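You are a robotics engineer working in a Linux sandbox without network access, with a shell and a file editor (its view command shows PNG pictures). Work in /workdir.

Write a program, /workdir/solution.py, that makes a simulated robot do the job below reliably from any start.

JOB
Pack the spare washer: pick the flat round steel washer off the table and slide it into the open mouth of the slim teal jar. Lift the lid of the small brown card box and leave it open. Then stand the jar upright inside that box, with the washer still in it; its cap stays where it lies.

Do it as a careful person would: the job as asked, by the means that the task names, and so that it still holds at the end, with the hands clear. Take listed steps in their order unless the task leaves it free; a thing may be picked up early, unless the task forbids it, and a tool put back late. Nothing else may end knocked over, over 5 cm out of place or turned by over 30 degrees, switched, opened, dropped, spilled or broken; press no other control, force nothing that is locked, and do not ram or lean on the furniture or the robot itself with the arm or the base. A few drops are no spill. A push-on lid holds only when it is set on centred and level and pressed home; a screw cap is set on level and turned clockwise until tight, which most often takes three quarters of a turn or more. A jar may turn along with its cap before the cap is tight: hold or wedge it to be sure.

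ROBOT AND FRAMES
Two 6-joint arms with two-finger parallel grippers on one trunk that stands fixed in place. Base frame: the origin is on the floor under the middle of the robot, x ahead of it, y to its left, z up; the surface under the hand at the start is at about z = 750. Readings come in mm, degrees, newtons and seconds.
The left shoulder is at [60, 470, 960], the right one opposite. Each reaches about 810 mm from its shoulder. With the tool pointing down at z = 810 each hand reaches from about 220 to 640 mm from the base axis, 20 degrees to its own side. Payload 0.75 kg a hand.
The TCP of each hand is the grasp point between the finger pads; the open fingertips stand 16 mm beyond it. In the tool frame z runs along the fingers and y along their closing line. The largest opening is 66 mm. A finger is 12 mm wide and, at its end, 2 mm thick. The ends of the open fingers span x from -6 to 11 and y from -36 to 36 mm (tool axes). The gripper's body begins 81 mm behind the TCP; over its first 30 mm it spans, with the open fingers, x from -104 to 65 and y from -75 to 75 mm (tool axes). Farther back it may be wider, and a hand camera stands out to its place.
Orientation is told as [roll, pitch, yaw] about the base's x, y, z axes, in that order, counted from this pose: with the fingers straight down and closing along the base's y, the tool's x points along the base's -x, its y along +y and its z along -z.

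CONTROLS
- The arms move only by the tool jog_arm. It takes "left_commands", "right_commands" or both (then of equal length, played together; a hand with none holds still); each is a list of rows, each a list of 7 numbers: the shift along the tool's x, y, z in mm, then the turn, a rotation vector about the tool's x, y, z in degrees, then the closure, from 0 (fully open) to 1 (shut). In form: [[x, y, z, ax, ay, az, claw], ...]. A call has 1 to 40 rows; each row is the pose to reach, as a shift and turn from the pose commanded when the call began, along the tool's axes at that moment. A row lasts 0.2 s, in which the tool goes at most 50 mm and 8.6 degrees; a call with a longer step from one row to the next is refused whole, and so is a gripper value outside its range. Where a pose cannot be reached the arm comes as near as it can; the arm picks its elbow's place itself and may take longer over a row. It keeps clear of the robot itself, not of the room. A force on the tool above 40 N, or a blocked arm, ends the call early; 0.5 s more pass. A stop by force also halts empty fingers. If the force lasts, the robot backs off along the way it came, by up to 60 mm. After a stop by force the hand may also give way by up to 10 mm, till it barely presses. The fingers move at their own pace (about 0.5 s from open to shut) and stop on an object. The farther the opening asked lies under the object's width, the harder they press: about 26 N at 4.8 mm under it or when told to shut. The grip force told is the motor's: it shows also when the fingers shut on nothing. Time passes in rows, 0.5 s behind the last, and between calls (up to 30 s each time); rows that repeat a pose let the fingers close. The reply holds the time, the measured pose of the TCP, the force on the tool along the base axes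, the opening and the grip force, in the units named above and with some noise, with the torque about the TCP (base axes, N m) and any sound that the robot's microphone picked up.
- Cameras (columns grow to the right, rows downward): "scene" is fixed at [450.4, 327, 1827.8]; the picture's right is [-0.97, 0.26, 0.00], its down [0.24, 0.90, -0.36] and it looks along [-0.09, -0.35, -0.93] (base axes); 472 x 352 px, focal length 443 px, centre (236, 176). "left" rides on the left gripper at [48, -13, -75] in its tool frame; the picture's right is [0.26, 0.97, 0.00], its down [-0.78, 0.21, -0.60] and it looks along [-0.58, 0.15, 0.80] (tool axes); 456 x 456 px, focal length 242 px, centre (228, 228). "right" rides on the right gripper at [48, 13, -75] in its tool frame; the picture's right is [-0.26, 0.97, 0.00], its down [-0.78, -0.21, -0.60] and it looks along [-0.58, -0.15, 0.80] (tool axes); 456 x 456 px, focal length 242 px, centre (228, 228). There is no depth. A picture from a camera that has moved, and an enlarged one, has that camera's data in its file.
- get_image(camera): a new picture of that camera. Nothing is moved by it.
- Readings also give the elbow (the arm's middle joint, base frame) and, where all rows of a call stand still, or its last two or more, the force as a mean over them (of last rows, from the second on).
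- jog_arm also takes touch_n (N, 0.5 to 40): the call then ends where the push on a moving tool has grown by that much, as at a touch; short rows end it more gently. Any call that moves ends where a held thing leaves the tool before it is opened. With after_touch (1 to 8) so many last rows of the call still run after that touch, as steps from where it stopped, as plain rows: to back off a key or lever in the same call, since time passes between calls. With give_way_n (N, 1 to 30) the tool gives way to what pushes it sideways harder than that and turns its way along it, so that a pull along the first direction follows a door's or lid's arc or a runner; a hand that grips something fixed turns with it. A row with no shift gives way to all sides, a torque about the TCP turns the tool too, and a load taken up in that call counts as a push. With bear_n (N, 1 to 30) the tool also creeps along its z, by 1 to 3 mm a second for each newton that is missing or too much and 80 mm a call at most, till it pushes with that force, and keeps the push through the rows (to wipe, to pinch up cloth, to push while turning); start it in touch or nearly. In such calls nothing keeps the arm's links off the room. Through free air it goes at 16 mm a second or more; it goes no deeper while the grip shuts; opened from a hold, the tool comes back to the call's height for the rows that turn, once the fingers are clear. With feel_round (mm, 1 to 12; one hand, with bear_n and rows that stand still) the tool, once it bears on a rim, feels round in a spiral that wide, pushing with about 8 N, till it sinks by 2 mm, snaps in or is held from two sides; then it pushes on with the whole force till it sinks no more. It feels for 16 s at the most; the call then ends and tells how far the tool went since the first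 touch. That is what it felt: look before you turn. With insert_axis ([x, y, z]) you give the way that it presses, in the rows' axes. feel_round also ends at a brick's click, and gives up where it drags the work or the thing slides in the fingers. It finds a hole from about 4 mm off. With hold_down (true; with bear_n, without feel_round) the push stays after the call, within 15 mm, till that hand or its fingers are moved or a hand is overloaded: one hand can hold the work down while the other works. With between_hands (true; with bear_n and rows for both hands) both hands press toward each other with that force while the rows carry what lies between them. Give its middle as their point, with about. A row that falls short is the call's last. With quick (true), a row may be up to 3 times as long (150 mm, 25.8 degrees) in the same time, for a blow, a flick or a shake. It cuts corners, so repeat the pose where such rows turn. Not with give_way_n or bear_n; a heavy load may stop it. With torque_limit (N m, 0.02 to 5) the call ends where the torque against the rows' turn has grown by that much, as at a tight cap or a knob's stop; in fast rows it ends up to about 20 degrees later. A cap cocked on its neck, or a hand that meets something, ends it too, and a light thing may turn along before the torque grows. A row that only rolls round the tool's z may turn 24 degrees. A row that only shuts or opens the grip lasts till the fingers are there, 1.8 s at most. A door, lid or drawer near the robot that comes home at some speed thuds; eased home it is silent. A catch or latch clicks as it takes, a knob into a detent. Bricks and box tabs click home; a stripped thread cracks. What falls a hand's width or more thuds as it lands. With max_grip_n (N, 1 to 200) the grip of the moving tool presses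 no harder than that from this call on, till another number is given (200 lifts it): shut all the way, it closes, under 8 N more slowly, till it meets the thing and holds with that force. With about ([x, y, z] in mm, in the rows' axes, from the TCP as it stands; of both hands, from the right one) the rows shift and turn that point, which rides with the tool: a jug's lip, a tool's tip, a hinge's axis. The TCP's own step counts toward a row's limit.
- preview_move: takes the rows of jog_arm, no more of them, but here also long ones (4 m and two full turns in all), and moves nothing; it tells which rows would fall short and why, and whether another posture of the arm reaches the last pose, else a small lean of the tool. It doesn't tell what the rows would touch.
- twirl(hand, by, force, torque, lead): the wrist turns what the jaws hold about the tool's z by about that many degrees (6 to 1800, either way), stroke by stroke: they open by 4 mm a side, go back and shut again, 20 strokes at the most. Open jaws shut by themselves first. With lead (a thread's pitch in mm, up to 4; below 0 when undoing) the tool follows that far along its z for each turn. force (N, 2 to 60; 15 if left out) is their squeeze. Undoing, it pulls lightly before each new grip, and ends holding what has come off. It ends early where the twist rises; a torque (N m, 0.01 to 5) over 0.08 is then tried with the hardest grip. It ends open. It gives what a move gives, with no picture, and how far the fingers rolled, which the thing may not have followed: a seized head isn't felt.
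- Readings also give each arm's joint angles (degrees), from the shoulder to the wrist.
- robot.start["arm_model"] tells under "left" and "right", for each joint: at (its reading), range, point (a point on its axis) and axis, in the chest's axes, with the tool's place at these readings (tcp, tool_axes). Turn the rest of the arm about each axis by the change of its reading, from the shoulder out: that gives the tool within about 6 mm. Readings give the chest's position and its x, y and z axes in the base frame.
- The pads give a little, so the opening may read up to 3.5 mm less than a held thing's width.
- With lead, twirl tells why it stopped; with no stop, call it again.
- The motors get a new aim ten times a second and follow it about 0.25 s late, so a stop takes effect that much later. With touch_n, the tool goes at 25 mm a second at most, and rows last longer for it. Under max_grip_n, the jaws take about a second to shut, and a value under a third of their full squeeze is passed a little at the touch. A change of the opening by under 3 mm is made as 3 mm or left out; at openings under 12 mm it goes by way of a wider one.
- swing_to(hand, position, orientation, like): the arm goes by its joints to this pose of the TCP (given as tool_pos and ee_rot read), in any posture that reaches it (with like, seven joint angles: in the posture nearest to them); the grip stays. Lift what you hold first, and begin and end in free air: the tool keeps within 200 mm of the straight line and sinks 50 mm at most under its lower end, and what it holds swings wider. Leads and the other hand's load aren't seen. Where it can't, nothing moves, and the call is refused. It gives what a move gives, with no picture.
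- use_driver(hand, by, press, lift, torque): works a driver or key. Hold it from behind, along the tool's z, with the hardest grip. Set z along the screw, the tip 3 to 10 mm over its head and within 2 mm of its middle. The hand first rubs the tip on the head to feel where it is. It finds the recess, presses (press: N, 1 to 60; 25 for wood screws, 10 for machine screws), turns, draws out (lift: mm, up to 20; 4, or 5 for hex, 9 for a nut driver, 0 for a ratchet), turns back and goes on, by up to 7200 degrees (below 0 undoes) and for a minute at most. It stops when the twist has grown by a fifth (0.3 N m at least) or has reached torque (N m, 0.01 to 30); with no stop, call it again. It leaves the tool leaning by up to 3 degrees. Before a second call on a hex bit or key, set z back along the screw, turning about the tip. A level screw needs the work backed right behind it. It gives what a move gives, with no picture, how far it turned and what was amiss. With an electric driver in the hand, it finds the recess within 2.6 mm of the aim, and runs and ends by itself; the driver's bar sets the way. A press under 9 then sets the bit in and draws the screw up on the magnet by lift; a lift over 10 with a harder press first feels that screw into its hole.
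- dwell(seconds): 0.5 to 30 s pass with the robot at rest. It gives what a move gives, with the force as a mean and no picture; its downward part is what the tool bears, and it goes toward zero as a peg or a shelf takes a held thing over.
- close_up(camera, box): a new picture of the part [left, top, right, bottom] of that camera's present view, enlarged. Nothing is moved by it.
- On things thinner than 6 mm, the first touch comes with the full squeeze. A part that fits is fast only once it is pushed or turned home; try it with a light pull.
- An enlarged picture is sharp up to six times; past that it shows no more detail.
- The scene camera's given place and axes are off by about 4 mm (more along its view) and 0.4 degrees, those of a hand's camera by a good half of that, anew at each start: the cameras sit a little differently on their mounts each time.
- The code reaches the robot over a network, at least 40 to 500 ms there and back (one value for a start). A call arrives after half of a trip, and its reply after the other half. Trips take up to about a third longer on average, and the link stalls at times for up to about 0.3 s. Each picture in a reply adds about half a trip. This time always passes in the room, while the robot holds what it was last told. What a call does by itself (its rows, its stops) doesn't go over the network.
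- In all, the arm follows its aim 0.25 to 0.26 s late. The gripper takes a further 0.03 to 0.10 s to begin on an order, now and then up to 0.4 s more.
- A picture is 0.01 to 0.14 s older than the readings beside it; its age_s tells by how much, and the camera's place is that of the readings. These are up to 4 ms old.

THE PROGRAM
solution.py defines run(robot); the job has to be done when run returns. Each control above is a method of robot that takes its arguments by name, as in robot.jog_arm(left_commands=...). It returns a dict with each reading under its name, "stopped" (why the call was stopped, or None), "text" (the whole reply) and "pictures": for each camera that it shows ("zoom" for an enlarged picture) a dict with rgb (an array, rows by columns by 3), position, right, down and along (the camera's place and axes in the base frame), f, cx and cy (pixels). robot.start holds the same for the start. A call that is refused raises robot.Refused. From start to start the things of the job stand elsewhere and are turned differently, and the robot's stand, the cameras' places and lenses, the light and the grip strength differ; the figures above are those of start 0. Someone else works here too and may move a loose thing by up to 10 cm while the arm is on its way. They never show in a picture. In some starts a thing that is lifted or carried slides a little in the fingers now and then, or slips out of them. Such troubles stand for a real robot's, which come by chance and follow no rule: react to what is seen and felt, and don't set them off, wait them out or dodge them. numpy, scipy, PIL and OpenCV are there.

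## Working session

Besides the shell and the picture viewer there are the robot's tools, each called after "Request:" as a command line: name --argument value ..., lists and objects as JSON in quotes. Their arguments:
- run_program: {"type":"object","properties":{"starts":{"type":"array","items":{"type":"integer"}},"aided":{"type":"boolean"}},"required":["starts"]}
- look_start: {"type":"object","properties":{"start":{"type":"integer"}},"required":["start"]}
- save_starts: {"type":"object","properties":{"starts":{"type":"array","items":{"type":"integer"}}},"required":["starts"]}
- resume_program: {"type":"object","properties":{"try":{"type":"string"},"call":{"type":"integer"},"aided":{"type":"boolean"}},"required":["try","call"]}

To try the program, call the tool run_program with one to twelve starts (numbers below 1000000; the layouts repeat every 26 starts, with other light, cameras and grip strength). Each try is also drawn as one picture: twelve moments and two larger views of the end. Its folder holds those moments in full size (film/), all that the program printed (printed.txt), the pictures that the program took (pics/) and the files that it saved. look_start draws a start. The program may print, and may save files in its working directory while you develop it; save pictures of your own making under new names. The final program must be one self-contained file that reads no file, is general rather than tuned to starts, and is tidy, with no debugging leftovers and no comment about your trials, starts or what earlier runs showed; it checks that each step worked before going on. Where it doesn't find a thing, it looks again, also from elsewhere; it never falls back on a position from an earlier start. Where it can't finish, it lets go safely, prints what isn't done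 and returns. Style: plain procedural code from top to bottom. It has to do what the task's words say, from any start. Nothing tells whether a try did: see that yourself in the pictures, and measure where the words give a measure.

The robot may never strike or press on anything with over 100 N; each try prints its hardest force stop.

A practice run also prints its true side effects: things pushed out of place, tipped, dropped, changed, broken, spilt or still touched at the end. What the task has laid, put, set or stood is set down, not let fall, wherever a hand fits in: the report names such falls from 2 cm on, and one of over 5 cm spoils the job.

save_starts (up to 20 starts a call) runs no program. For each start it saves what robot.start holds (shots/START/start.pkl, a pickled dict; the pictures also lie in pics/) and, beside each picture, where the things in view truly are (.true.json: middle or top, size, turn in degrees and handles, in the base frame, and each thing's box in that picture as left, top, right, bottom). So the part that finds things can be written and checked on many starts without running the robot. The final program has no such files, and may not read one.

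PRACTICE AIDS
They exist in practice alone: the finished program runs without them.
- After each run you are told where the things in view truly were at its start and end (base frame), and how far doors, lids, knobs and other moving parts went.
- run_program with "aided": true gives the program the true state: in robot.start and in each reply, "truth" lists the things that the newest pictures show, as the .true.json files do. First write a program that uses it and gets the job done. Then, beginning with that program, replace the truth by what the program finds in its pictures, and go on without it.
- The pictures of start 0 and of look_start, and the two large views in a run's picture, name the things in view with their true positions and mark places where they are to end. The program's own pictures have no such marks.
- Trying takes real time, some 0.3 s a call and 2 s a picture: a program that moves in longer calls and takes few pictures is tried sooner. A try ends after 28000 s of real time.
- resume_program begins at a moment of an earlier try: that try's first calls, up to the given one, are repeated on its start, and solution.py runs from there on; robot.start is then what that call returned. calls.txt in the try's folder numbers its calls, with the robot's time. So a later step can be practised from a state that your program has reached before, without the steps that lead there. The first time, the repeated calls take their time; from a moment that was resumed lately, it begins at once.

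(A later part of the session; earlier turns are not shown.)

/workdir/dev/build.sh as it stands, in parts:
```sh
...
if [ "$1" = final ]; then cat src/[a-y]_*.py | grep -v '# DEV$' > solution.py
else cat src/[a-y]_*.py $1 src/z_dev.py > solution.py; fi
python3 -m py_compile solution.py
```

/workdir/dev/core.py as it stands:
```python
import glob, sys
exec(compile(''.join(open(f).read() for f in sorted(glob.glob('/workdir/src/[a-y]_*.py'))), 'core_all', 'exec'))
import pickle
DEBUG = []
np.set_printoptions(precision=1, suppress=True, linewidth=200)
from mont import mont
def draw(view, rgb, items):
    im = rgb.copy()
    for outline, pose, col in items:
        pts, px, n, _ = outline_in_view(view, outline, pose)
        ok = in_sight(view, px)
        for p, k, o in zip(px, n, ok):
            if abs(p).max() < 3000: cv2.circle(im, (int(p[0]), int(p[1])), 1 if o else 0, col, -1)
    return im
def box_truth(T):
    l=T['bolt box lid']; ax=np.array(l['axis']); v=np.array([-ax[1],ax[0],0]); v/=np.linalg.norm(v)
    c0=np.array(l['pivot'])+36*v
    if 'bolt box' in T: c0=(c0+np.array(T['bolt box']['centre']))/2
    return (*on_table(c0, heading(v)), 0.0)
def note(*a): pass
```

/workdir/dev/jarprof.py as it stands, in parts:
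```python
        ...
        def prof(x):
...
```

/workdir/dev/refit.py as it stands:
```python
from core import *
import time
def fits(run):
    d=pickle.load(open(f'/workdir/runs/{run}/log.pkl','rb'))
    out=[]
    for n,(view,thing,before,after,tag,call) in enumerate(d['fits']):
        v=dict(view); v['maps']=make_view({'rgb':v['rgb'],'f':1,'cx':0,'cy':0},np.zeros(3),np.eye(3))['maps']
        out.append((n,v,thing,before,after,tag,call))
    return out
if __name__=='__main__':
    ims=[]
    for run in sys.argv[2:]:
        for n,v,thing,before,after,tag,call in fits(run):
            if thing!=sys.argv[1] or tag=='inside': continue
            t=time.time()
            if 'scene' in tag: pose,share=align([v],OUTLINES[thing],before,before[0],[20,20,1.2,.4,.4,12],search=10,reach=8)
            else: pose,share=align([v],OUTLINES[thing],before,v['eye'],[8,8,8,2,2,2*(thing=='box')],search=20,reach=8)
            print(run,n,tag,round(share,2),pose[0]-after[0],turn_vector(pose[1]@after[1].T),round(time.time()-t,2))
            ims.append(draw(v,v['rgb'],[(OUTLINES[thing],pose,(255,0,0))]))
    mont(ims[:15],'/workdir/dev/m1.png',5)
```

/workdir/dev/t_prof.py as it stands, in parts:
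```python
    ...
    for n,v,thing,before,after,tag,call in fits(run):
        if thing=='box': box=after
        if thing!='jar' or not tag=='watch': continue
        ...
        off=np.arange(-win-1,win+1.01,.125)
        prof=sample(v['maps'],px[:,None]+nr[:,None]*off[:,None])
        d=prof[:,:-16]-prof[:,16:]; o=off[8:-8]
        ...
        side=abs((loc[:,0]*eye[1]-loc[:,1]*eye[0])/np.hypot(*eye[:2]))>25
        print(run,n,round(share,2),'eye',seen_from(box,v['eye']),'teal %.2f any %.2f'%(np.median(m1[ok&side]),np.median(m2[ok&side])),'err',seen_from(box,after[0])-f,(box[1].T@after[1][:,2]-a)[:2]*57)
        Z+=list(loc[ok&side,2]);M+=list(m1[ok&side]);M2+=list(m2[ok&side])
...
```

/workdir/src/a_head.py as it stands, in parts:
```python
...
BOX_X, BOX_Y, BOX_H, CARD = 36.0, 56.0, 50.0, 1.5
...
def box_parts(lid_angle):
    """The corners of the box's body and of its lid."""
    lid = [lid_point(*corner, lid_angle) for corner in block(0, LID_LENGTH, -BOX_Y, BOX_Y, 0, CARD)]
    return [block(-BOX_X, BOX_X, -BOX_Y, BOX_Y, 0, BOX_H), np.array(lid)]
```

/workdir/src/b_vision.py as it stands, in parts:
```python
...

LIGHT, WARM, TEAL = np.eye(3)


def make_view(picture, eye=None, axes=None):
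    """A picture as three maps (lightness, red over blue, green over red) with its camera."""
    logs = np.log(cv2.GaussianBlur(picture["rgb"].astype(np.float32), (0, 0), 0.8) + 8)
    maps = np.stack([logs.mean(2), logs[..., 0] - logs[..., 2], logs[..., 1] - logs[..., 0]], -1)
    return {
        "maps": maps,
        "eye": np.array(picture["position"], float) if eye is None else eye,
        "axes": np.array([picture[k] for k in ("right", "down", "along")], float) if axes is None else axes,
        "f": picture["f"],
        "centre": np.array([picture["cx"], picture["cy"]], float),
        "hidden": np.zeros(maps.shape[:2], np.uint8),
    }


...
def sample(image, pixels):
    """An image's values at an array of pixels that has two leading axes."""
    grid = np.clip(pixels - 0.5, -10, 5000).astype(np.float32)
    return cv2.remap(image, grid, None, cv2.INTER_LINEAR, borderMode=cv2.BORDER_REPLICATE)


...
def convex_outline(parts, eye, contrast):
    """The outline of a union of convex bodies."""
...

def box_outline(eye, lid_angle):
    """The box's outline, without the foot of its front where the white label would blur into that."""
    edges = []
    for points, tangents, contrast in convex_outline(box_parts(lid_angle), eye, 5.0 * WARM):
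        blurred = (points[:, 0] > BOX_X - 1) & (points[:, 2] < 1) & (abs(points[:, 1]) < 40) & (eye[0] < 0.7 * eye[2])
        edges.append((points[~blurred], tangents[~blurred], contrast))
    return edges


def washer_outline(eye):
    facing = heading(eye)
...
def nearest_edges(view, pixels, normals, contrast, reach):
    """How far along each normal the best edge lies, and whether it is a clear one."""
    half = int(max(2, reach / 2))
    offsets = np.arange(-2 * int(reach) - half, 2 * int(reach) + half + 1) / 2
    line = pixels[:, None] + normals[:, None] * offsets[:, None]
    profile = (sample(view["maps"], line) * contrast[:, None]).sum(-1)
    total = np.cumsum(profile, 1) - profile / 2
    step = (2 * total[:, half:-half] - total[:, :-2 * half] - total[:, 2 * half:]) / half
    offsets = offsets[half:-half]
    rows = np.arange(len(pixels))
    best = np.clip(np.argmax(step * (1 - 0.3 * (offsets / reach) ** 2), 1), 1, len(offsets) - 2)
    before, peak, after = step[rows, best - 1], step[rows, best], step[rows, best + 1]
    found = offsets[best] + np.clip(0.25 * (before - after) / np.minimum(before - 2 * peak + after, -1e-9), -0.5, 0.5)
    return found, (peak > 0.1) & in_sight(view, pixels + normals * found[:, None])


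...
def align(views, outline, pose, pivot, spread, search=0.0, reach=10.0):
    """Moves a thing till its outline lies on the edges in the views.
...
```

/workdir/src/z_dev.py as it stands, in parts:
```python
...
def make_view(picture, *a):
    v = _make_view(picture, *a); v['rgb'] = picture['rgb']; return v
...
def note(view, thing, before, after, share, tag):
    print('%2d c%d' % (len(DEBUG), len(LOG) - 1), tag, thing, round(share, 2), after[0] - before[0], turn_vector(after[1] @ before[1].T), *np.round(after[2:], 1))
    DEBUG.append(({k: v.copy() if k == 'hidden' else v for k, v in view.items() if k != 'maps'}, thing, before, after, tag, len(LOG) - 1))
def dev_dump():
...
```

View /workdir/dev/m1.png

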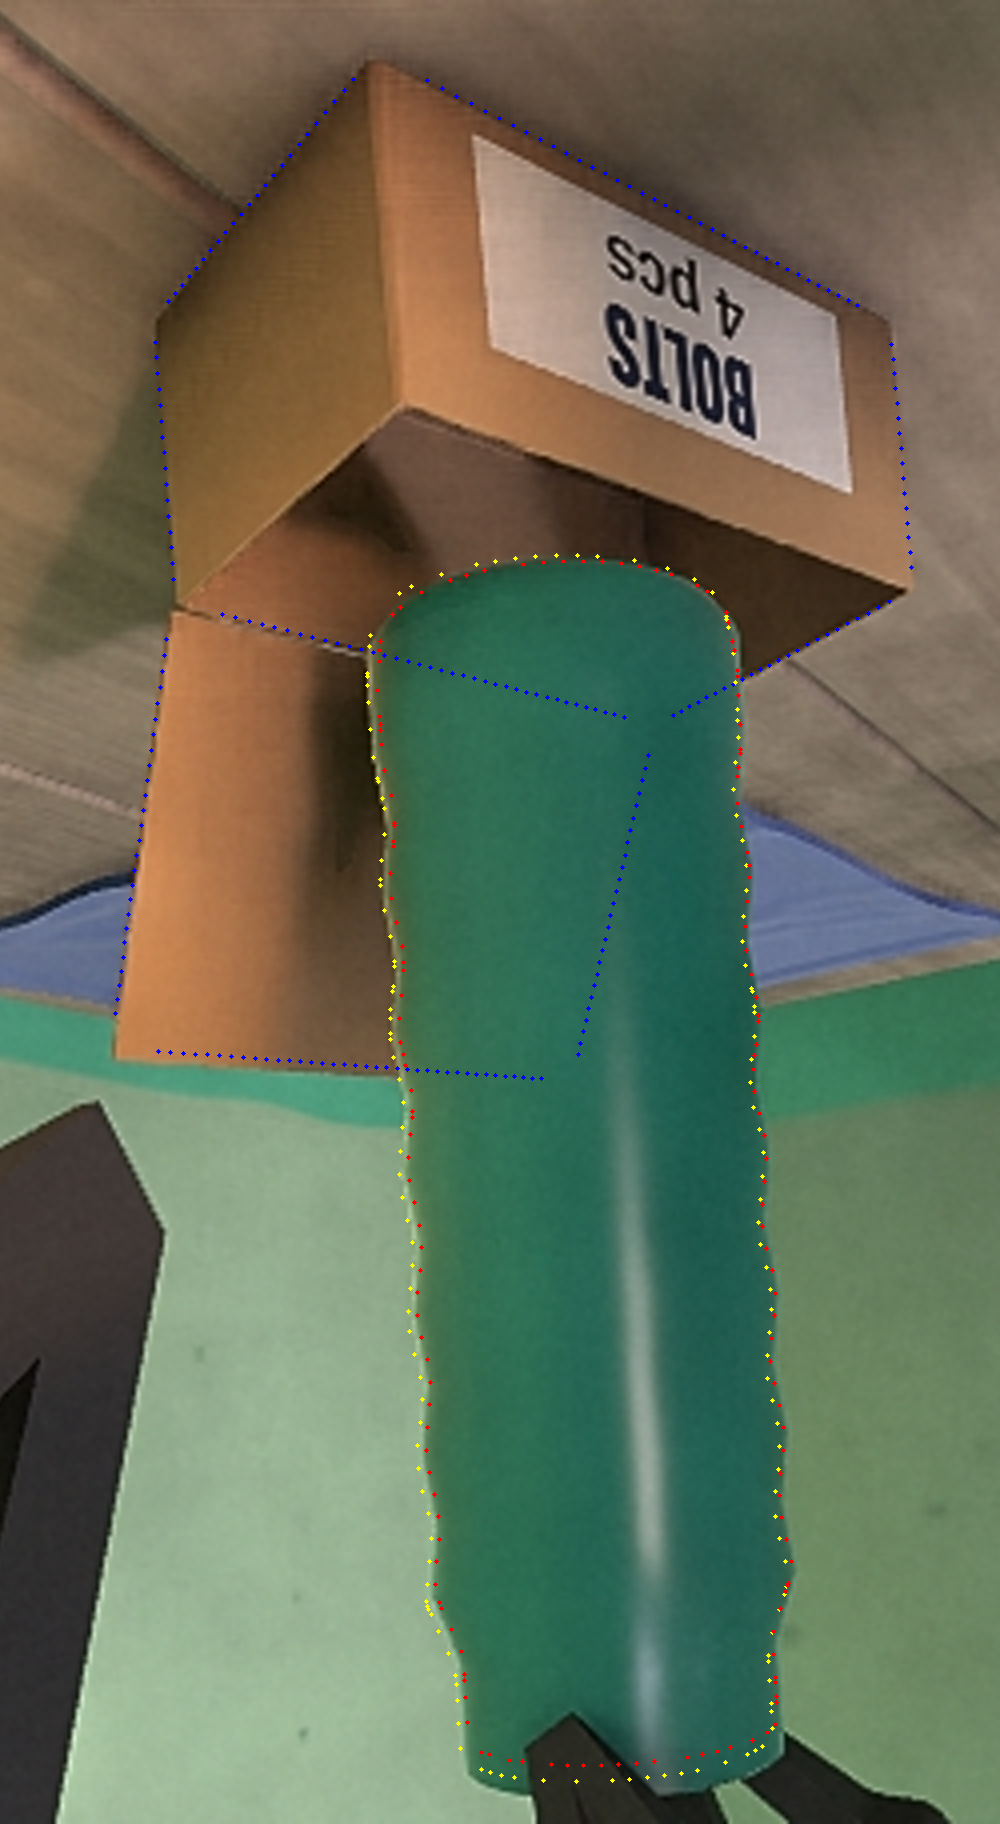

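```bash
cd /workdir && python3 - <<'EOF'
p='src/b_vision.py'; s=open(p).read()
s=s.replace('''LIGHT, WARM, TEAL = np.eye(3)
''','''LIGHT, WARM, TEAL = np.eye(3)
COLOURS_TO_MAPS = np.array([[1 / 3, 1, -1], [1 / 3, 0, 1], [1 / 3, -1, 0]], np.float32)
''')
s=s.replace('''    logs = np.log(cv2.GaussianBlur(picture["rgb"].astype(np.float32), (0, 0), 0.8) + 8)
    maps = np.stack([logs.mean(2), logs[..., 0] - logs[..., 2], logs[..., 1] - logs[..., 0]], -1)
    return {
        "maps": maps,
''','''    colours = cv2.GaussianBlur(picture["rgb"].astype(np.float32), (0, 0), 0.8) + 8
    return {
        "colours": colours,
        "maps": np.log(colours) @ COLOURS_TO_MAPS,
''').replace('np.zeros(maps.shape[:2], np.uint8)','np.zeros(colours.shape[:2], np.uint8)')
s=s.replace('''    line = pixels[:, None] + normals[:, None] * offsets[:, None]
    profile = (sample(view["maps"], line) * contrast[:, None]).sum(-1)
''','''    colours = sample(view["colours"], pixels[:, None] + normals[:, None] * offsets[:, None])
    profile = ((colours / colours.mean(1, keepdims=True)) @ COLOURS_TO_MAPS * contrast[:, None]).sum(-1)
''')
s=s.replace('''def box_outline(eye, lid_angle):
    """The box's outline, without the foot of its front where the white label would blur into that."""
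    edges = []
    for points, tangents, contrast in convex_outline(box_parts(lid_angle), eye, 5.0 * WARM):
        blurred = (points[:, 0] > BOX_X - 1) & (points[:, 2] < 1) & (abs(points[:, 1]) < 40) & (eye[0] < 0.7 * eye[2])
        edges.append((points[~blurred], tangents[~blurred], contrast))
    return edges
''','''def box_outline(eye, lid_angle):
    """The box's outline without the open hinge, and without the foot of its front where the label blurs into that."""
    edges = []
    for points, tangents, contrast in convex_outline(box_parts(lid_angle), eye, 5.0 * WARM):
        x, y, z = points.T
        blurred = (x > BOX_X - 1) & (z < 1) & (abs(y) < 40) & (eye[0] < 0.7 * eye[2])
        hinge = (np.hypot(x + BOX_X, z - BOX_H) < 2) & (lid_angle > 60)
        edges.append((points[~blurred & ~hinge], tangents[~blurred & ~hinge], contrast))
    return edges
''')
open(p,'w').write(s)
p='src/z_dev.py'; s=open(p).read()
s=s.replace("if k != 'maps'}","if k not in ('maps', 'colours')}")
open(p,'w').write(s)
p='dev/refit.py'; s=open(p).read()
s=s.replace("v=dict(view); v['maps']=make_view({'rgb':v['rgb'],'f':1,'cx':0,'cy':0},np.zeros(3),np.eye(3))['maps']","v=dict(view); w=make_view({'rgb':v['rgb'],'f':1,'cx':0,'cy':0},np.zeros(3),np.eye(3)); v['maps']=w['maps']; v['colours']=w['colours']")
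open(p,'w').write(s)
p='dev/t_prof.py'; s=open(p).read()
s=s.replace("if thing=='box': box=after","if thing=='box' and tag=='watch': box,bs=align([v],box_outline,after,v['eye'],[5,5,5,3,3,3,3],0,5)")
s=s.replace("prof=sample(v['maps'],px[:,None]+nr[:,None]*off[:,None])","prof=sample(v['colours'],px[:,None]+nr[:,None]*off[:,None]); prof=prof/prof.mean(1,keepdims=True)@COLOURS_TO_MAPS")
s=s.replace("print(run,n,round(share,2),","print(run,n,round(bs,2),box[2],round(share,2),")
open(p,'w').write(s)
EOF
cd dev; python3 t_prof.py 015_start10 015_start3; for t in jar washer box; do python3 refit.py $t 015_start10 015_start3 | grep -v watch | cut -c1-90; done
```

```text
015_start10 29 0.98 120.5 0.69 eye [  5.4 305.8 308.8] teal 0.00 any 0.07 err [ 3.3 -4.4 -5.4] [0.1 1.3]
015_start10 31 0.95 121.2 0.78 eye [  4.4 306.8 310.5] teal -0.17 any -0.24 err [ 0.8 -1.5  1.6] [ 0.1 -0.1]
015_start10 33 0.9 120.5 0.71 eye [  6.3 305.7 310.4] teal -0.32 any -0.15 err [ 0.6 -2.3 -0. ] [0.7 0.4]
015_start10 35 0.92 120.8 0.68 eye [  5.3 306.  310.5] teal -0.24 any 0.07 err [ 0.5 -2.4 -0. ] [0.2 0.2]
015_start10 37 0.95 121.0 0.65 eye [  4.6 306.3 310.1] teal -0.22 any 0.11 err [ 0.  -3.1 -0.2] [0.7 0.2]
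015_start10 39 0.96 121.0 0.67 eye [  4.2 306.2 310.5] teal -0.31 any 0.22 err [ 0.5 -1.9  0.2] [0.1 0.1]
015_start3 27 0.99 116.2 0.83 eye [239.2 191.4 189.4] teal -0.16 any -0.07 err [ 1.9 -1.5 -1.2] [ 1.6 -0.8]
015_start3 29 0.96 117.1 0.89 eye [234.4 195.2 192.5] teal 0.00 any 0.00 err [-2.7 -3.5  0.2] [1.1 0.4]
015_start3 31 0.96 117.9 0.88 eye [232.7 195.9 193.4] teal -0.09 any 0.00 err [-3.8 -3.9 -0.9] [1.5 0.7]
015_start3 33 0.98 118.2 0.9 eye [231.9 196.4 193.6] teal 0.00 any 0.17 err [-3.8 -4.3 -0.5] [1.  0.9]
015_start3 35 0.96 118.1 0.91 eye [232.  196.5 193.6] teal -0.09 any 0.00 err [-2.9 -3.7 -1. ] [0.9 0.5]
015_start3 37 0.97 118.2 0.9 eye [231.8 196.5 193.8] teal 0.00 any 0.00 err [-3.1 -3.9 -1.1] [0.8 0.6]
015_start3 39 0.96 118.2 0.9 eye [232.  196.3 193.7] teal -0.09 any 0.00 err [-3.2 -4.  -1.1] [1.  0.7]
015_start3 41 0.97 118.3 0.89 eye [231.8 196.5 193.6] teal 0.00 any 0.00 err [-3.2 -4.  -1.2] [0.9 0.7]
015_start3 43 0.99 118.6 0.88 eye [231.4 196.4 194.6] teal 0.00 any 0.17 err [-3.7 -4.2 -0.6] [0.5 1. ]
015_start3 45 0.99 118.4 0.88 eye [231.5 196.1 194.9] teal 0.00 any 0.00 err [-4. -4. -1.] [1.2 0.8]
015_start3 47 0.98 118.7 0.9 eye [231.6 196.2 194.2] teal 0.00 any 0.09 err [-3.5 -4.4 -0.5] [0.8 1.1]
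015_start3 49 0.99 118.5 0.88 eye [231.3 196.2 195.1] teal 0.00 any 0.17 err [-4.6 -4.7 -0.9] [1.2 1.2]
015_start3 51 0.98 118.5 0.95 eye [231.  196.4 194.9] teal -0.08 any 0.23 err [-4.5 -4.4 -2.7] [0.8 0.7]
015_start3 53 0.98 118.7 0.96 eye [231.  196.6 195.1] teal -0.08 any 0.15 err [-4.7 -4.4 -2.5] [1.  0.8]
1:-0.1 4:-0.1 7:-0.2 10:-0.2 13:-0.2 16:0.1 19:-0.2 22:-0.3 25:-0.2 28:0.0 31:-0.1 34:-0.0 37:-0.1 40:-0.2 43:-0.2 46:-0.2 49:-0.2 52:0.1 55:0.0 58:0.1 61:0.2 64:0.1 67:-0.1 70:-0.2 73:-0.3 76:-0.2 79:-0.2 82:-0.2 85:0.0 88:-0.1 91:-0.2 94:-0.3 97:-0.3 100:-0.1 103:0.0 106:0.2 109:0.1 112:0.1 115:-0.2 118:-0.2 121:-0.4 124:-0.4 127:0.0 130:0.1 133:0.2 136:0.2 139:0.0 142:-0.1 145:-0.4 148:-0.4 151:-0.1 154:0.1 157:0.3 160:0.4 163:0.1 166:-0.0 169:-0.3 172:-0.2 175:-0.1 178:-0.1 181:0.1 184:0.2 187:0.2 190:0.2 193:0.2
015_start10 0 search scene 0.97 [-0.1 -0.1  0.3] [-0.   0.1  0. ] 0.01
015_start10 9 fix right 0.86 [0.1 0.7 0.4] [ 0.3 -0.1  0. ] 0.04
015_start10 10 fix right 0.81 [-0.1  0.4  0.4] [ 0.2  0.  -0. ] 0.04
015_start10 11 fix right 0.9 [0.  0.  0.6] [-0. -0. -0.] 0.03
015_start10 12 fix right 0.94 [0.  0.  0.4] [ 0.  0. -0.] 0.03
015_start10 14 search scene 0.98 [-0.1 -0.1  0.2] [-0.   0.1  0. ] 0.01
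015_start10 23 search scene 0.95 [-0.1 -0.1  0.3] [-0.  0.  0.] 0.01
015_start10 24 fix left 0.73 [-0.2  1.   1.1] [ 0.  -0.2  0. ] 0.04
015_start10 25 fix left 0.65 [ 0.4 -0.2  0.5] [-0.2 -0.2 -0. ] 0.04
015_start10 26 fix left 0.6 [ 0.4 -0.2  0.5] [-0.2 -0.2  0. ] 0.04
015_start10 27 fix left 0.59 [ 0.5 -0.4  0.4] [-0.2 -0.3 -0. ] 0.05
015_start3 0 search scene 0.82 [-0.5  0.2  0.7] [ 0.1  0.1 -0. ] 0.01
015_start3 7 fix right 0.87 [0.5 0.6 0.1] [ 0.2 -0.2 -0. ] 0.04
015_start3 8 fix right 0.69 [-0.1  0.3  0.1] [ 0.1 -0.  -0. ] 0.04
015_start3 9 fix right 0.73 [-0.  -0.1  0.2] [ 0.1 -0.   0. ] 0.04
015_start3 10 fix left 0.94 [-0.   0.1  0.4] [ 0. -0.  0.] 0.03
015_start3 11 fix left 1.0 [-0.   0.   0.4] [0. 0. 0.] 0.03
015_start3 13 search scene 0.86 [-0.4  0.1  0.7] [0.1 0.1 0. ] 0.01
015_start3 22 search scene 0.92 [-0.3  0.1  0.6] [0.1 0.1 0. ] 0.01
015_start3 23 fix left 0.81 [-0.3  0.7  1.3] [-0.  -0.3  0. ] 0.04
015_start3 24 fix left 0.62 [ 0.4 -0.1  0.6] [-0.1 -0.3 -0. ] 0.04
015_start3 25 fix left 0.65 [ 0.4 -0.1  0.4] [-0.1 -0.2 -0. ] 0.04
015_start10 2 search scene 1.0 [-0.  -0.1 -0.2] [ 0.1 -0.  -0. ] 0.01
015_start10 3 fix right 1.0 [ 0.2  0.1 -1. ] [-0.  -0.1  0. ] 0.02
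015_start10 4 fix right 1.0 [ 0.1  0.1 -0.5] [0.2 0.1 0. ] 0.04
015_start10 5 fix right 1.0 [ 0.3  0.1 -0.5] [-0.1 -0.4  0. ] 0.04
015_start10 6 fix right 1.0 [ 0.1  0.  -0.3] [-0.1  0.1 -0. ] 0.04
015_start10 7 fix right 1.0 [ 0.2  0.1 -0.4] [-0.1 -0.   0. ] 0.04
015_start10 8 fix right 1.0 [ 0.1  0.  -0.2] [-0.1  0.1 -0. ] 0.04
015_start3 2 search scene 1.0 [-0.  -0.  -0.1] [ 0. -0. -0.] 0.01
015_start3 3 fix right 1.0 [ 0.1  0.2 -0.9] [ 0.4 -0.4 -0. ] 0.02
015_start3 4 fix right 1.0 [ 0.1  0.1 -0.3] [-0.1  0.2  0. ] 0.04
015_start3 5 fix right 1.0 [ 0.   0.1 -0.2] [0.1 0.1 0. ] 0.04
015_start3 6 fix right 1.0 [ 0.1  0.1 -0.4] [-0.  -0.2 -0. ] 0.04
015_start10 1 search scene 0.81 [ 0.8 -0.6 -0.5] [-0.4 -0.6  0.3] 0.03
015_start10 15 search scene 0.82 [ 0.7 -0.5 -0.5] [-0.4 -0.5  0.3] 0.02
015_start10 16 front 0.39 [ 5.7 -5.2 -2.7] [-0.9  1.   2.5] 0.03
015_start10 17 front 0.91 [ 0.2 -0.2 -0.1] [-0.3 -0.7  0.3] 0.03
015_start10 18 fix left 0.95 [-0.5 -0.3  0.2] [-0.2  0.6 -0.1] 0.03
015_start10 19 fix left 0.96 [ 0.  -0.   0.1] [-0.  -0.1 -0. ] 0.03
015_start10 20 fix left 0.95 [0.  0.  0.1] [-0.  -0.1  0. ] 0.03
015_start10 21 lid 0.86 [ 0.1 -0.2 -0.9] [0.3 0.5 0. ] 0.03
015_start10 22 search scene 0.74 [ 1.8 -5.1  0.1] [0.  0.4 2.3] 0.03
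015_start3 1 search scene 0.16 [14.7  4.1 -0.5] [ 0.1  0.1 17.8] 0.02
015_start3 14 search scene 0.83 [-0.1  0.  -0.1] [ 0.1 -0.1  0.2] 0.02
015_start3 15 front 0.71 [-1.3  0.2  5.6] [ 2.1 -5.5  0.2] 0.03
015_start3 16 front 0.96 [-0.2 -0.   0.3] [-0.1 -0.   0. ] 0.03
015_start3 17 fix left 1.0 [-0.1 -0.1  0.2] [-0.1  0.   0. ] 0.03
015_start3 18 fix left 1.0 [-0.  -0.1  0.1] [ 0.  -0.1  0.1] 0.03
015_start3 19 fix left 1.0 [-0.  -0.1  0.1] [-0.  -0.1  0. ] 0.03
015_start3 20 lid 0.79 [ 0.  -0.  -0.7] [-0.1  0.9 -0.1] 0.03
015_start3 21 search scene 0.65 [-0.1 -0.4 -0.6] [ 0.1  0.4 -0.5] 0.02
```

```bash
cd /workdir && ls src dev && wc -l src/*.py && cat dev/build.sh && cat src/a_head.py src/b_vision.py
```

```text
dev:
build.sh
col.py
core.py
ef.py
fing.py
fing2.py
fing3.py
fing4.py
jarprof.py
kin.py
lib0.py
lib1.py
list.py
m1.png
m2.png
m_start16.png
m_start2.png
m_start3.png
mont.py
moves.py
refit.py
t2.py
t_cal.py
t_find.py
t_geo.py
t_hook.py
t_prof.py
t_top.py
truth.py
x1.py
x2.py
x3.py
x4.py
x5.py

src:
a_head.py
b_vision.py
c_arm.py
d_look.py
e_washer.py
f_lid.py
g_jar.py
h_run.py
z_dev.py
  117 src/a_head.py
  316 src/b_vision.py
  307 src/c_arm.py
  212 src/d_look.py
   98 src/e_washer.py
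  134 src/f_lid.py
  202 src/g_jar.py
   32 src/h_run.py
   53 src/z_dev.py
 1471 total
#!/bin/bash
# build.sh [experiment.py] : development build;  build.sh final : clean build
cd /workdir
if [ "$1" = final ]; then cat src/[a-y]_*.py | grep -v '# DEV$' > solution.py
else cat src/[a-y]_*.py $1 src/z_dev.py > solution.py; fi
python3 -m py_compile solution.py
"""Pack the spare washer: washer into the jar, box lid up, jar into the box.

Lengths are in mm, angles in degrees.  A pose is a pair (position, rotation matrix);
that of the box has the lid's angle as a third item.
The arms' readings are some degrees off, so every fine move follows a look with a hand
camera, in which the outline of a thing of known shape tells where the hand really is.
"""
import cv2
import numpy as np
from scipy.spatial.transform import Rotation

TABLE = 750.0
UP = np.array([0.0, 0.0, 1.0])
WORK_AREA = ((150.0, 850.0), (-480.0, 520.0))
CLUTTER_H = 120.0  # the height kept free for what stands to the left of the work area

# The things, each in a frame at the middle of its foot.  The box's front is its +x.
WASHER_R, WASHER_HOLE_R, WASHER_H = 12.0, 6.25, 2.5
JAR_R, JAR_H, FOOT_R, NECK_R, MOUTH_R = 32.0, 195.0, 31.0, 27.8, 26.4
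SHOULDER_H, NECK_H, RIB_PITCH, RIB_DEPTH, FLOOR_R, FLOOR_H = 168.5, 180.0, 25.0, 1.5, 30.2, 4.0
BOX_X, BOX_Y, BOX_H, CARD = 36.0, 56.0, 50.0, 1.5
LID_LENGTH, LID_OPEN = 80.0, 130.0

# The open +y finger in the tool frame: the corners of its outline as its camera sees it.
FINGER_OUTLINE = np.array([[-21.8, 38.4, -44.2], [-1.6, 33.3, 16.0], [8.7, 33.4, 16.0], [14.2, 45.8, -11.7]])
FINGER_ROOT = np.array([[-27.0, 39.0, -62.0], [25.0, 39.0, -62.0], [24.0, 68.0, -62.0], [-20.0, 68.0, -62.0]])
TIP_X, TIP_Z, FULL_OPENING = 3.5, 16.0, 66.0

# The arm: link lengths, and the ranges of waist, shoulder, elbow, forearm, wrist and roll.
SIDE = {"left": -1.0, "right": 1.0}
UPPER_ARM, ELBOW_OFFSET, FOREARM, WRIST_TO_TCP = 300.0, 59.55, 300.0, 199.8
JOINT_LOW = np.array([-175.0, -104.0, 2.0, -175.0, -105.0, -175.0])
JOINT_HIGH = np.array([175.0, 70.0, 178.0, 175.0, 126.0, 175.0])
TOOL_DOWN = np.diag([-1.0, 1.0, -1.0])
MISS_WEIGHTS = np.array([1.0, 1.0, 0.4])


class Trouble(Exception):
    """A step that cannot be finished."""


# ---------------------------------------------------------------- geometry

def unit(v):
    return v / np.linalg.norm(v, axis=-1, keepdims=True)


def turn(vector):
    """The rotation matrix of a rotation vector."""
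    return cv2.Rodrigues(np.radians(np.asarray(vector, float)))[0]


def turn_vector(rotation):
    return Rotation.from_matrix(rotation).as_rotvec(degrees=True)


def rot_x(angle):
    return turn([angle, 0, 0])


def rot_y(angle):
    return turn([0, angle, 0])


def rot_z(angle):
    return turn([0, 0, angle])


def heading(v):
    return np.degrees(np.arctan2(v[1], v[0]))


def tilt_of(rotation):
    return np.degrees(np.arccos(np.clip(rotation[2, 2], -1, 1)))


def frame_along(direction):
    """Some rotation whose z axis has this direction."""
    across = unit(np.cross([0.3, 0.5, 0.8], direction))
    return np.stack([across, np.cross(unit(direction), across), unit(direction)], 1)


def placed(pose, points):
    """Points of a thing's own frame in the base frame."""
    return pose[0] + np.asarray(points, float) @ pose[1].T


def seen_from(pose, points):
    """Points of the base frame in a thing's own frame."""
    return (np.asarray(points, float) - pose[0]) @ pose[1]


def on_table(xy, yaw=0.0):
    return np.array([xy[0], xy[1], TABLE]), rot_z(yaw)


def circle(radius, z, angles):
    """Points of a level circle, and its tangents."""
    c, s = np.cos(np.radians(angles)), np.sin(np.radians(angles))
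    return np.stack([radius * c, radius * s, z + 0 * c], 1), np.stack([-s, c, 0 * c], 1)


def block(x0, x1, y0, y1, z0, z1):
    return np.array([[x, y, z] for x in (x0, x1) for y in (y0, y1) for z in (z0, z1)], float)


def lid_point(along, across, above, angle):
    """A point of the lid, measured from its hinge, in the box's frame."""
    return np.array([-BOX_X, 0.0, BOX_H]) + rot_y(-angle) @ [along, across, above]


def box_parts(lid_angle):
    """The corners of the box's body and of its lid."""
    lid = [lid_point(*corner, lid_angle) for corner in block(0, LID_LENGTH, -BOX_Y, BOX_Y, 0, CARD)]
    return [block(-BOX_X, BOX_X, -BOX_Y, BOX_Y, 0, BOX_H), np.array(lid)]


# ---------------------------------------------------------------- pictures

LIGHT, WARM, TEAL = np.eye(3)
COLOURS_TO_MAPS = np.array([[1 / 3, 1, -1], [1 / 3, 0, 1], [1 / 3, -1, 0]], np.float32)


def make_view(picture, eye=None, axes=None):
    """A picture as three maps (lightness, red over blue, green over red) with its camera."""
    colours = cv2.GaussianBlur(picture["rgb"].astype(np.float32), (0, 0), 0.8) + 8
    return {
        "colours": colours,
        "maps": np.log(colours) @ COLOURS_TO_MAPS,
        "eye": np.array(picture["position"], float) if eye is None else eye,
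        "axes": np.array([picture[k] for k in ("right", "down", "along")], float) if axes is None else axes,
        "f": picture["f"],
        "centre": np.array([picture["cx"], picture["cy"]], float),
        "hidden": np.zeros(colours.shape[:2], np.uint8),
    }


def project(view, points):
    local = (np.asarray(points, float) - view["eye"]) @ view["axes"].T
    return view["centre"] + view["f"] * local[..., :2] / np.maximum(local[..., 2:], 1.0)


def sample(image, pixels):
    """An image's values at an array of pixels that has two leading axes."""
    grid = np.clip(pixels - 0.5, -10, 5000).astype(np.float32)
    return cv2.remap(image, grid, None, cv2.INTER_LINEAR, borderMode=cv2.BORDER_REPLICATE)


def in_sight(view, pixels):
    height, width = view["hidden"].shape
    inside = ((pixels > 2) & (pixels < [width - 2, height - 2])).all(-1)
    index = np.clip(pixels, 0, [width - 1, height - 1]).astype(int)
    return inside & (view["hidden"][index[..., 1], index[..., 0]] == 0)


def hide(view, points, margin=3):
    """Marks the part of a view that a convex body with these corners covers."""
    hull = cv2.convexHull(np.clip(project(view, points), -20000, 20000).astype(np.int32))
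    cv2.fillConvexPoly(view["hidden"], hull, 1)
    cv2.polylines(view["hidden"], [hull], True, 1, 2 * margin)


# ---------------------------------------------------------------- outlines
# An outline function takes the eye, in the thing's frame, and gives a list of edges:
# (points, tangents, contrast).  Seen from the eye the thing lies to the left of the
# tangents, and its colour exceeds that on the other side by the mix of maps in contrast.

def straight_edge(a, b, contrast, spacing=3.0):
    count = max(2, int(np.linalg.norm(b - a) / spacing))
    return a + np.outer(np.linspace(0.08, 0.92, count), b - a), np.tile(unit(b - a), (count, 1)), contrast


def convex_outline(parts, eye, contrast):
    """The outline of a union of convex bodies."""
    view = {"eye": eye, "axes": frame_along(np.mean(np.concatenate(parts), 0) - eye).T, "f": 1000.0, "centre": 0.0}
    flat = [project(view, part).astype(np.float32) for part in parts]
    orders = [cv2.convexHull(points, clockwise=True, returnPoints=False).ravel() for points in flat]
    edges = []
    for i, (part, order) in enumerate(zip(parts, orders)):
        for a, b in zip(part[order], part[np.roll(order, -1)]):
            if np.linalg.norm(b - a) < 6:
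                continue
            points, tangents, _ = straight_edge(a, b, contrast)
            free = np.array([all(cv2.pointPolygonTest(flat[k][orders[k]], tuple(pixel), True) < (-1 if k < i else 1)
                                 for k in range(len(parts)) if k != i) for pixel in project(view, points)])
            edges.append((points[free], tangents[free], contrast))
    return edges


def box_outline(eye, lid_angle):
    """The box's outline without the open hinge, and without the foot of its front where the label blurs into that."""
    edges = []
    for points, tangents, contrast in convex_outline(box_parts(lid_angle), eye, 5.0 * WARM):
        x, y, z = points.T
        blurred = (x > BOX_X - 1) & (z < 1) & (abs(y) < 40) & (eye[0] < 0.7 * eye[2])
        hinge = (np.hypot(x + BOX_X, z - BOX_H) < 2) & (lid_angle > 60)
        edges.append((points[~blurred & ~hinge], tangents[~blurred & ~hinge], contrast))
    return edges


def washer_outline(eye):
    facing = heading(eye)
    near, far = facing + np.arange(-85, 86, 7.0), facing + np.arange(95, 266, 7.0)
    edges = [circle(WASHER_R, WASHER_H, far), circle(WASHER_R, WASHER_H, near)]
    for angles in (near, far):
        points, tangents = circle(WASHER_HOLE_R, WASHER_H, angles[::2])
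        edges.append((points, -tangents))
    return [(points, tangents, -5.0 * WARM) for points, tangents in edges]


def jar_radius(z):
    ribs = np.clip((SHOULDER_H - z) / RIB_PITCH, 0, 6)
    smooth = np.interp(z, [0, 8, SHOULDER_H, NECK_H], [FOOT_R, JAR_R, JAR_R, NECK_R])
    return smooth - RIB_DEPTH * np.sin(np.pi * ribs) ** 2


def jar_silhouette(eye):
    """The points where lines of sight graze the jar without passing through it, and their tangents."""
    distance, heights = max(np.hypot(eye[0], eye[1]), 1.0), np.arange(0.5, JAR_H, 0.5)
    radii = jar_radius(heights)
    slopes = np.gradient(radii, heights)
    cosines = (radii + slopes * (eye[2] - heights)) / distance
    grazed, found = abs(cosines) < 1, []
    for side in (-1, 1):
        angles = heading(eye) + side * np.degrees(np.arccos(cosines[grazed]))
        points, along = circle(radii[grazed], heights[grazed], angles)
        normals = np.column_stack([along[:, 1], -along[:, 0], -slopes[grazed]])
        found.append((points, unit(np.cross(normals, points - eye))))
    for z in (0.0, 8.0, SHOULDER_H, JAR_H):
        points, along = circle(jar_radius(z), z, np.arange(0, 360, 6.0))
        if abs(eye[2] - z) > 0.1 * distance:
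            found.append((points, np.sign(eye[2] - z) * along))
    points, tangents = (np.concatenate(part) for part in zip(*found))
    rays = points[:, None] + unit(points - eye)[:, None] * 7 * np.sinh(np.linspace(-4, 4, 60))[:, None]
    within = np.hypot(rays[..., 0], rays[..., 1]) < jar_radius(rays[..., 2]) - 0.12
    clear = np.flatnonzero(~(within & (abs(rays[..., 2] - JAR_H / 2) < JAR_H / 2)).any(1))
    apparent = unit(points[clear] - eye) * np.linalg.norm(eye - JAR_H / 2 * UP)
    spaced = clear[np.unique(np.round(apparent / 4), axis=0, return_index=True)[1]]
    return points[spaced], tangents[spaced]


def jar_outline(eye):
    """The jar's silhouette, its mouth and its black floor.  Seen from high above its sides mirror the table."""
    steepness = (eye[2] - JAR_H) / max(np.hypot(eye[0], eye[1]), 1.0)
    edges = [(*jar_silhouette(eye), 3.0 * TEAL)] if steepness < 3 or eye[2] < 2 * JAR_H else []
    if steepness > 0.1:
        points, tangents = circle(FLOOR_R, FLOOR_H, np.arange(0, 360, 7.5))
        at_mouth = points + (eye - points) * (JAR_H - FLOOR_H) / (eye[2] - FLOOR_H)
        seen = np.hypot(at_mouth[:, 0], at_mouth[:, 1]) < MOUTH_R - 3
        edges.append((points[seen], tangents[seen], -2.0 * LIGHT))
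        edges.append((*circle(MOUTH_R, JAR_H, np.arange(0, 360, 7.5)), -2.0 * LIGHT))
    return edges


def finger_outline(_eye):
    edges = []
    for corners in (FINGER_OUTLINE[::-1], FINGER_OUTLINE * [1, -1, 1]):
        edges += [straight_edge(a, b, -1.5 * LIGHT, min(2.0, np.linalg.norm(b - a) / 10))
                  for a, b in zip(corners, corners[1:])]
    return edges


# ---------------------------------------------------------------- fitting outlines to pictures

def outline_in_view(view, outline, pose):
    """An outline's points in the base frame, their pixels, outward normals and contrasts."""
    edges = outline(seen_from(pose, view["eye"]), *pose[2:])
    points = placed(pose, np.concatenate([edge[0] for edge in edges]))
    tangents = np.concatenate([edge[1] for edge in edges]) @ pose[1].T
    contrast = np.concatenate([np.tile(edge[2], (len(edge[0]), 1)) for edge in edges])
    pixels = project(view, points)
    run = unit(project(view, points + 0.1 * tangents) - pixels + 1e-9)
    return points, pixels, np.stack([-run[:, 1], run[:, 0]], 1), contrast


def best_shift(view, pixels, normals, contrast, reach, band):
    """The shift of an outline in the picture that best parts the thing's colour from the rest."""
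    maps = cv2.GaussianBlur(view["maps"], (0, 0), band / 2)
    steps = np.arange(-reach, reach + 1e-6, max(band / 2, reach / 20))
    shifts = np.stack(np.meshgrid(steps, steps), -1).reshape(-1, 1, 2)
    inner, outer = pixels - band * normals + shifts, pixels + band * normals + shifts
    step = ((sample(maps, inner) - sample(maps, outer)) * contrast).sum(-1)
    score = (np.clip(step, -0.5, 1.0) * in_sight(view, inner) * in_sight(view, outer)).mean(1)
    return shifts[np.argmax(score - 0.03 * (np.linalg.norm(shifts[:, 0], axis=1) / reach) ** 2), 0]


def nearest_edges(view, pixels, normals, contrast, reach):
    """How far along each normal the best edge lies, and whether it is a clear one."""
    half = int(max(2, reach / 2))
    offsets = np.arange(-2 * int(reach) - half, 2 * int(reach) + half + 1) / 2
    colours = sample(view["colours"], pixels[:, None] + normals[:, None] * offsets[:, None])
    profile = ((colours / colours.mean(1, keepdims=True)) @ COLOURS_TO_MAPS * contrast[:, None]).sum(-1)
    total = np.cumsum(profile, 1) - profile / 2
    step = (2 * total[:, half:-half] - total[:, :-2 * half] - total[:, 2 * half:]) / half
    offsets = offsets[half:-half]
    rows = np.arange(len(pixels))
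    best = np.clip(np.argmax(step * (1 - 0.3 * (offsets / reach) ** 2), 1), 1, len(offsets) - 2)
    before, peak, after = step[rows, best - 1], step[rows, best], step[rows, best + 1]
    found = offsets[best] + np.clip(0.25 * (before - after) / np.minimum(before - 2 * peak + after, -1e-9), -0.5, 0.5)
    return found, (peak > 0.1) & in_sight(view, pixels + normals * found[:, None])


def lid_swing(box, points):
    """How far these points of a box move when its lid opens by a degree."""
    from_hinge = seen_from(box, points) - [-BOX_X, 0, BOX_H]
    return np.radians(np.cross([0, -1, 0], from_hinge) * (from_hinge[:, 2:] > 0.01)) @ box[1].T


def align(views, outline, pose, pivot, spread, search=0.0, reach=10.0):
    """Moves a thing till its outline lies on the edges in the views.

    A box's pose has the lid's angle as a third item.  spread tells how far the pose may be
    off (3 shifts, 3 turns about the pivot, the lid), search how far in mm the thing is first
    looked for, and reach how far single edges may lie from there.
    Returns the pose and the share of the outline in sight that lies on an edge.
    """
    spread = np.maximum(np.append(spread, 0.0)[:7], 1e-3)
    scales = [view["f"] / np.linalg.norm(pose[0] - view["eye"]) for view in views]
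    change, fitted, share = np.zeros(7), pose, 0.0
    for stage in ([None] if search else []) + [reach * part for part in (1.0, 0.6, 0.36, 0.22, 0.14, 0.14)]:
        lines, misses, windows, clear, visible = [], [], [], [], []
        for view, scale in zip(views, scales):
            points, pixels, normals, contrast = outline_in_view(view, outline, fitted)
            window = max(2.5, (reach if stage is None else stage) * scale)
            if stage is None:
                miss = normals @ best_shift(view, pixels, normals, contrast, search * scale, max(1.5, window / 2))
                good = np.ones(len(miss), bool)
            else:
                miss, good = nearest_edges(view, pixels, normals, contrast, window)
                good &= in_sight(view, pixels)
            slope = np.stack([((project(view, points + 0.01 * axis) - pixels) * normals).sum(1) * 100
                              for axis in np.eye(3)], 1)
            lines.append(np.column_stack([slope, np.radians(np.cross(points - pivot - change[:3], slope)),
                                          (lid_swing(fitted, points) * slope).sum(1)]))
            misses.append(miss)
            windows.append(np.full(len(miss), window))
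            clear.append(good)
            visible.append(in_sight(view, pixels))
        lines, misses, windows, clear, visible = map(np.concatenate, (lines, misses, windows, clear, visible))
        step = np.zeros(7)
        for softness in (1.0, 0.5, 0.3, 0.2, 0.2):
            weights = clear / ((softness * windows) ** 2 + (misses - lines @ step) ** 2) / 8
            step = np.linalg.solve((lines.T * weights) @ lines + np.diag(spread ** -2),
                                   (lines.T * weights) @ misses - change / spread ** 2)
        change += step
        rotation = turn(change[3:6])
        fitted = (pivot + change[:3] + rotation @ (pose[0] - pivot), rotation @ pose[1],
                  *[round(lid_angle + change[6], 1) for lid_angle in pose[2:]])
        share = (clear & (abs(misses - lines @ step) < 0.55 * windows)).sum() / max(visible.sum(), 0.4 * len(visible))
    return fitted, share


# ---------------------------------------------------------------- finding things anywhere in a view

def work_grid(z, step):
    x, y = np.meshgrid(np.arange(*WORK_AREA[0], step), np.arange(*WORK_AREA[1], step), indexing="ij")
    return np.stack([x, y, np.full_like(x, z)], -1)


def peaks(score, grid, least, apart, most=4):
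    """The places of the highest separate peaks of a score over the work grid."""
    score, found = score.copy(), []
    while len(found) < most and score.max() > least:
        place = grid[np.unravel_index(np.argmax(score), score.shape)][:2]
        found.append(place)
        score[np.linalg.norm(grid[..., :2] - place, axis=-1) < apart] = -np.inf
    return found


def ring_samples(view, maps, grid, radius, count, z=0.0):
    """The maps on a ring round each place of the grid, and whether these points are in sight."""
    pixels = [project(view, grid + point) for point in circle(radius, z, np.arange(count) * 360 / count)[0]]
    return np.array([sample(maps, p) for p in pixels]), np.array([in_sight(view, p) for p in pixels])


def wood_colour(view):
    """The middle colour of the table's wood in a view."""
    pixels = project(view, work_grid(TABLE, 8.0))
    colours = sample(view["maps"], pixels)[in_sight(view, pixels)]
    if len(colours) < 10:
        return np.zeros(3)
    colours = colours[(colours[:, 0] >= np.percentile(colours[:, 0], 50))]
    return np.median(colours[colours[:, 2] <= np.percentile(colours[:, 2], 70)], 0)


def washer_places(view):
    """Small rings that are greyer than the wood all round them."""
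    grid, wood = work_grid(TABLE + WASHER_H, 2.0), wood_colour(view)
    metal, seen = ring_samples(view, view["maps"], grid, 9.0, 8)
    around, _ = ring_samples(view, view["maps"], grid, 18.0, 8)
    score = np.sort(around[..., 1] - metal[..., 1], 0)[1] - np.maximum(abs(metal[..., 2].mean(0)) - 0.2, 0)
    off_wood = abs(np.median(around, 0) - wood)
    on_wood = (off_wood[..., 0] < 1.0) & (off_wood[..., 1] < 0.2) & (off_wood[..., 2] < 0.2)
    return peaks(np.where(seen.all(0) & on_wood, score, -1), grid, 0.04, 30)


def washer_on_floor(view, jar):
    """Whether a ring that is lighter than the jar's black floor lies on it."""
    x, y = np.meshgrid(np.arange(-20.0, 21.0), np.arange(-20.0, 21.0))
    grid = placed(jar, np.stack([x, y, np.full_like(x, FLOOR_H + WASHER_H)], -1))
    light = cv2.GaussianBlur(view["maps"][..., 0], (0, 0), 2)
    metal, hole = (ring_samples(view, light, grid, radius, 12)[0] for radius in (9.0, 3.0))
    floor = np.median(hole[:, np.hypot(x, y) < 20])
    score = np.sort(metal, 0)[1] - np.maximum(hole.mean(0), floor)
    print("washer on floor", score.max(), floor)  # DEV
    return score[np.hypot(x, y) < 20].max() > 0.08


def jar_places(view):
    """Tall teal columns with a dark mouth."""
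    grid, wood = work_grid(TABLE, 4.0), wood_colour(view)
    teal = np.clip((view["maps"][..., 2] - wood[2] - 0.2) / 0.15, 0, 1).astype(np.float32)
    rings = [ring_samples(view, teal, grid, 20.0, 6, z) for z in (10.0, 70.0, 130.0, JAR_H)]
    filled = np.mean([values * seen + 0.4 * ~seen for values, seen in rings], (0, 1))
    beside = np.mean([np.sort(ring_samples(view, teal, grid, 42.0, 12, z)[0], 0)[:5] for z in (10.0, 100.0, JAR_H)], (0, 1))
    mouth, seen = ring_samples(view, view["maps"], grid, 14.0, 8, JAR_H)
    dark = np.clip(wood[0] - np.sort(mouth[..., 0], 0)[2] - 0.6, 0, 0.7)
    return peaks(np.where(seen.mean(0) > 0.5, filled - beside + 0.5 * dark, -1), grid, 0.85, 60)


def box_places(view):
    """Patches of the lid's size that are browner than the wood round them."""
    grid = work_grid(TABLE + BOX_H, 4.0)
    maps = cv2.GaussianBlur(view["maps"], (0, 0), 1.5)
    inner, seen = ring_samples(view, maps, grid, 26.0, 8)
    around, _ = ring_samples(view, maps, grid, 95.0, 12)
    wood = wood_colour(view)
    score = np.sort(inner[..., 1], 0)[2] - np.maximum(np.median(around[..., 1], 0), wood[1] - 0.05)
    brown = (np.median(inner[..., 2], 0) < wood[2] + 0.05) & (np.median(inner[..., 0], 0) > wood[0] - 1.8)
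    score = cv2.GaussianBlur(np.where(brown & (seen.mean(0) > 0.6), score, 0).astype(np.float32), (0, 0), 2.5)
    return peaks(score, grid, 0.08, 100)
```

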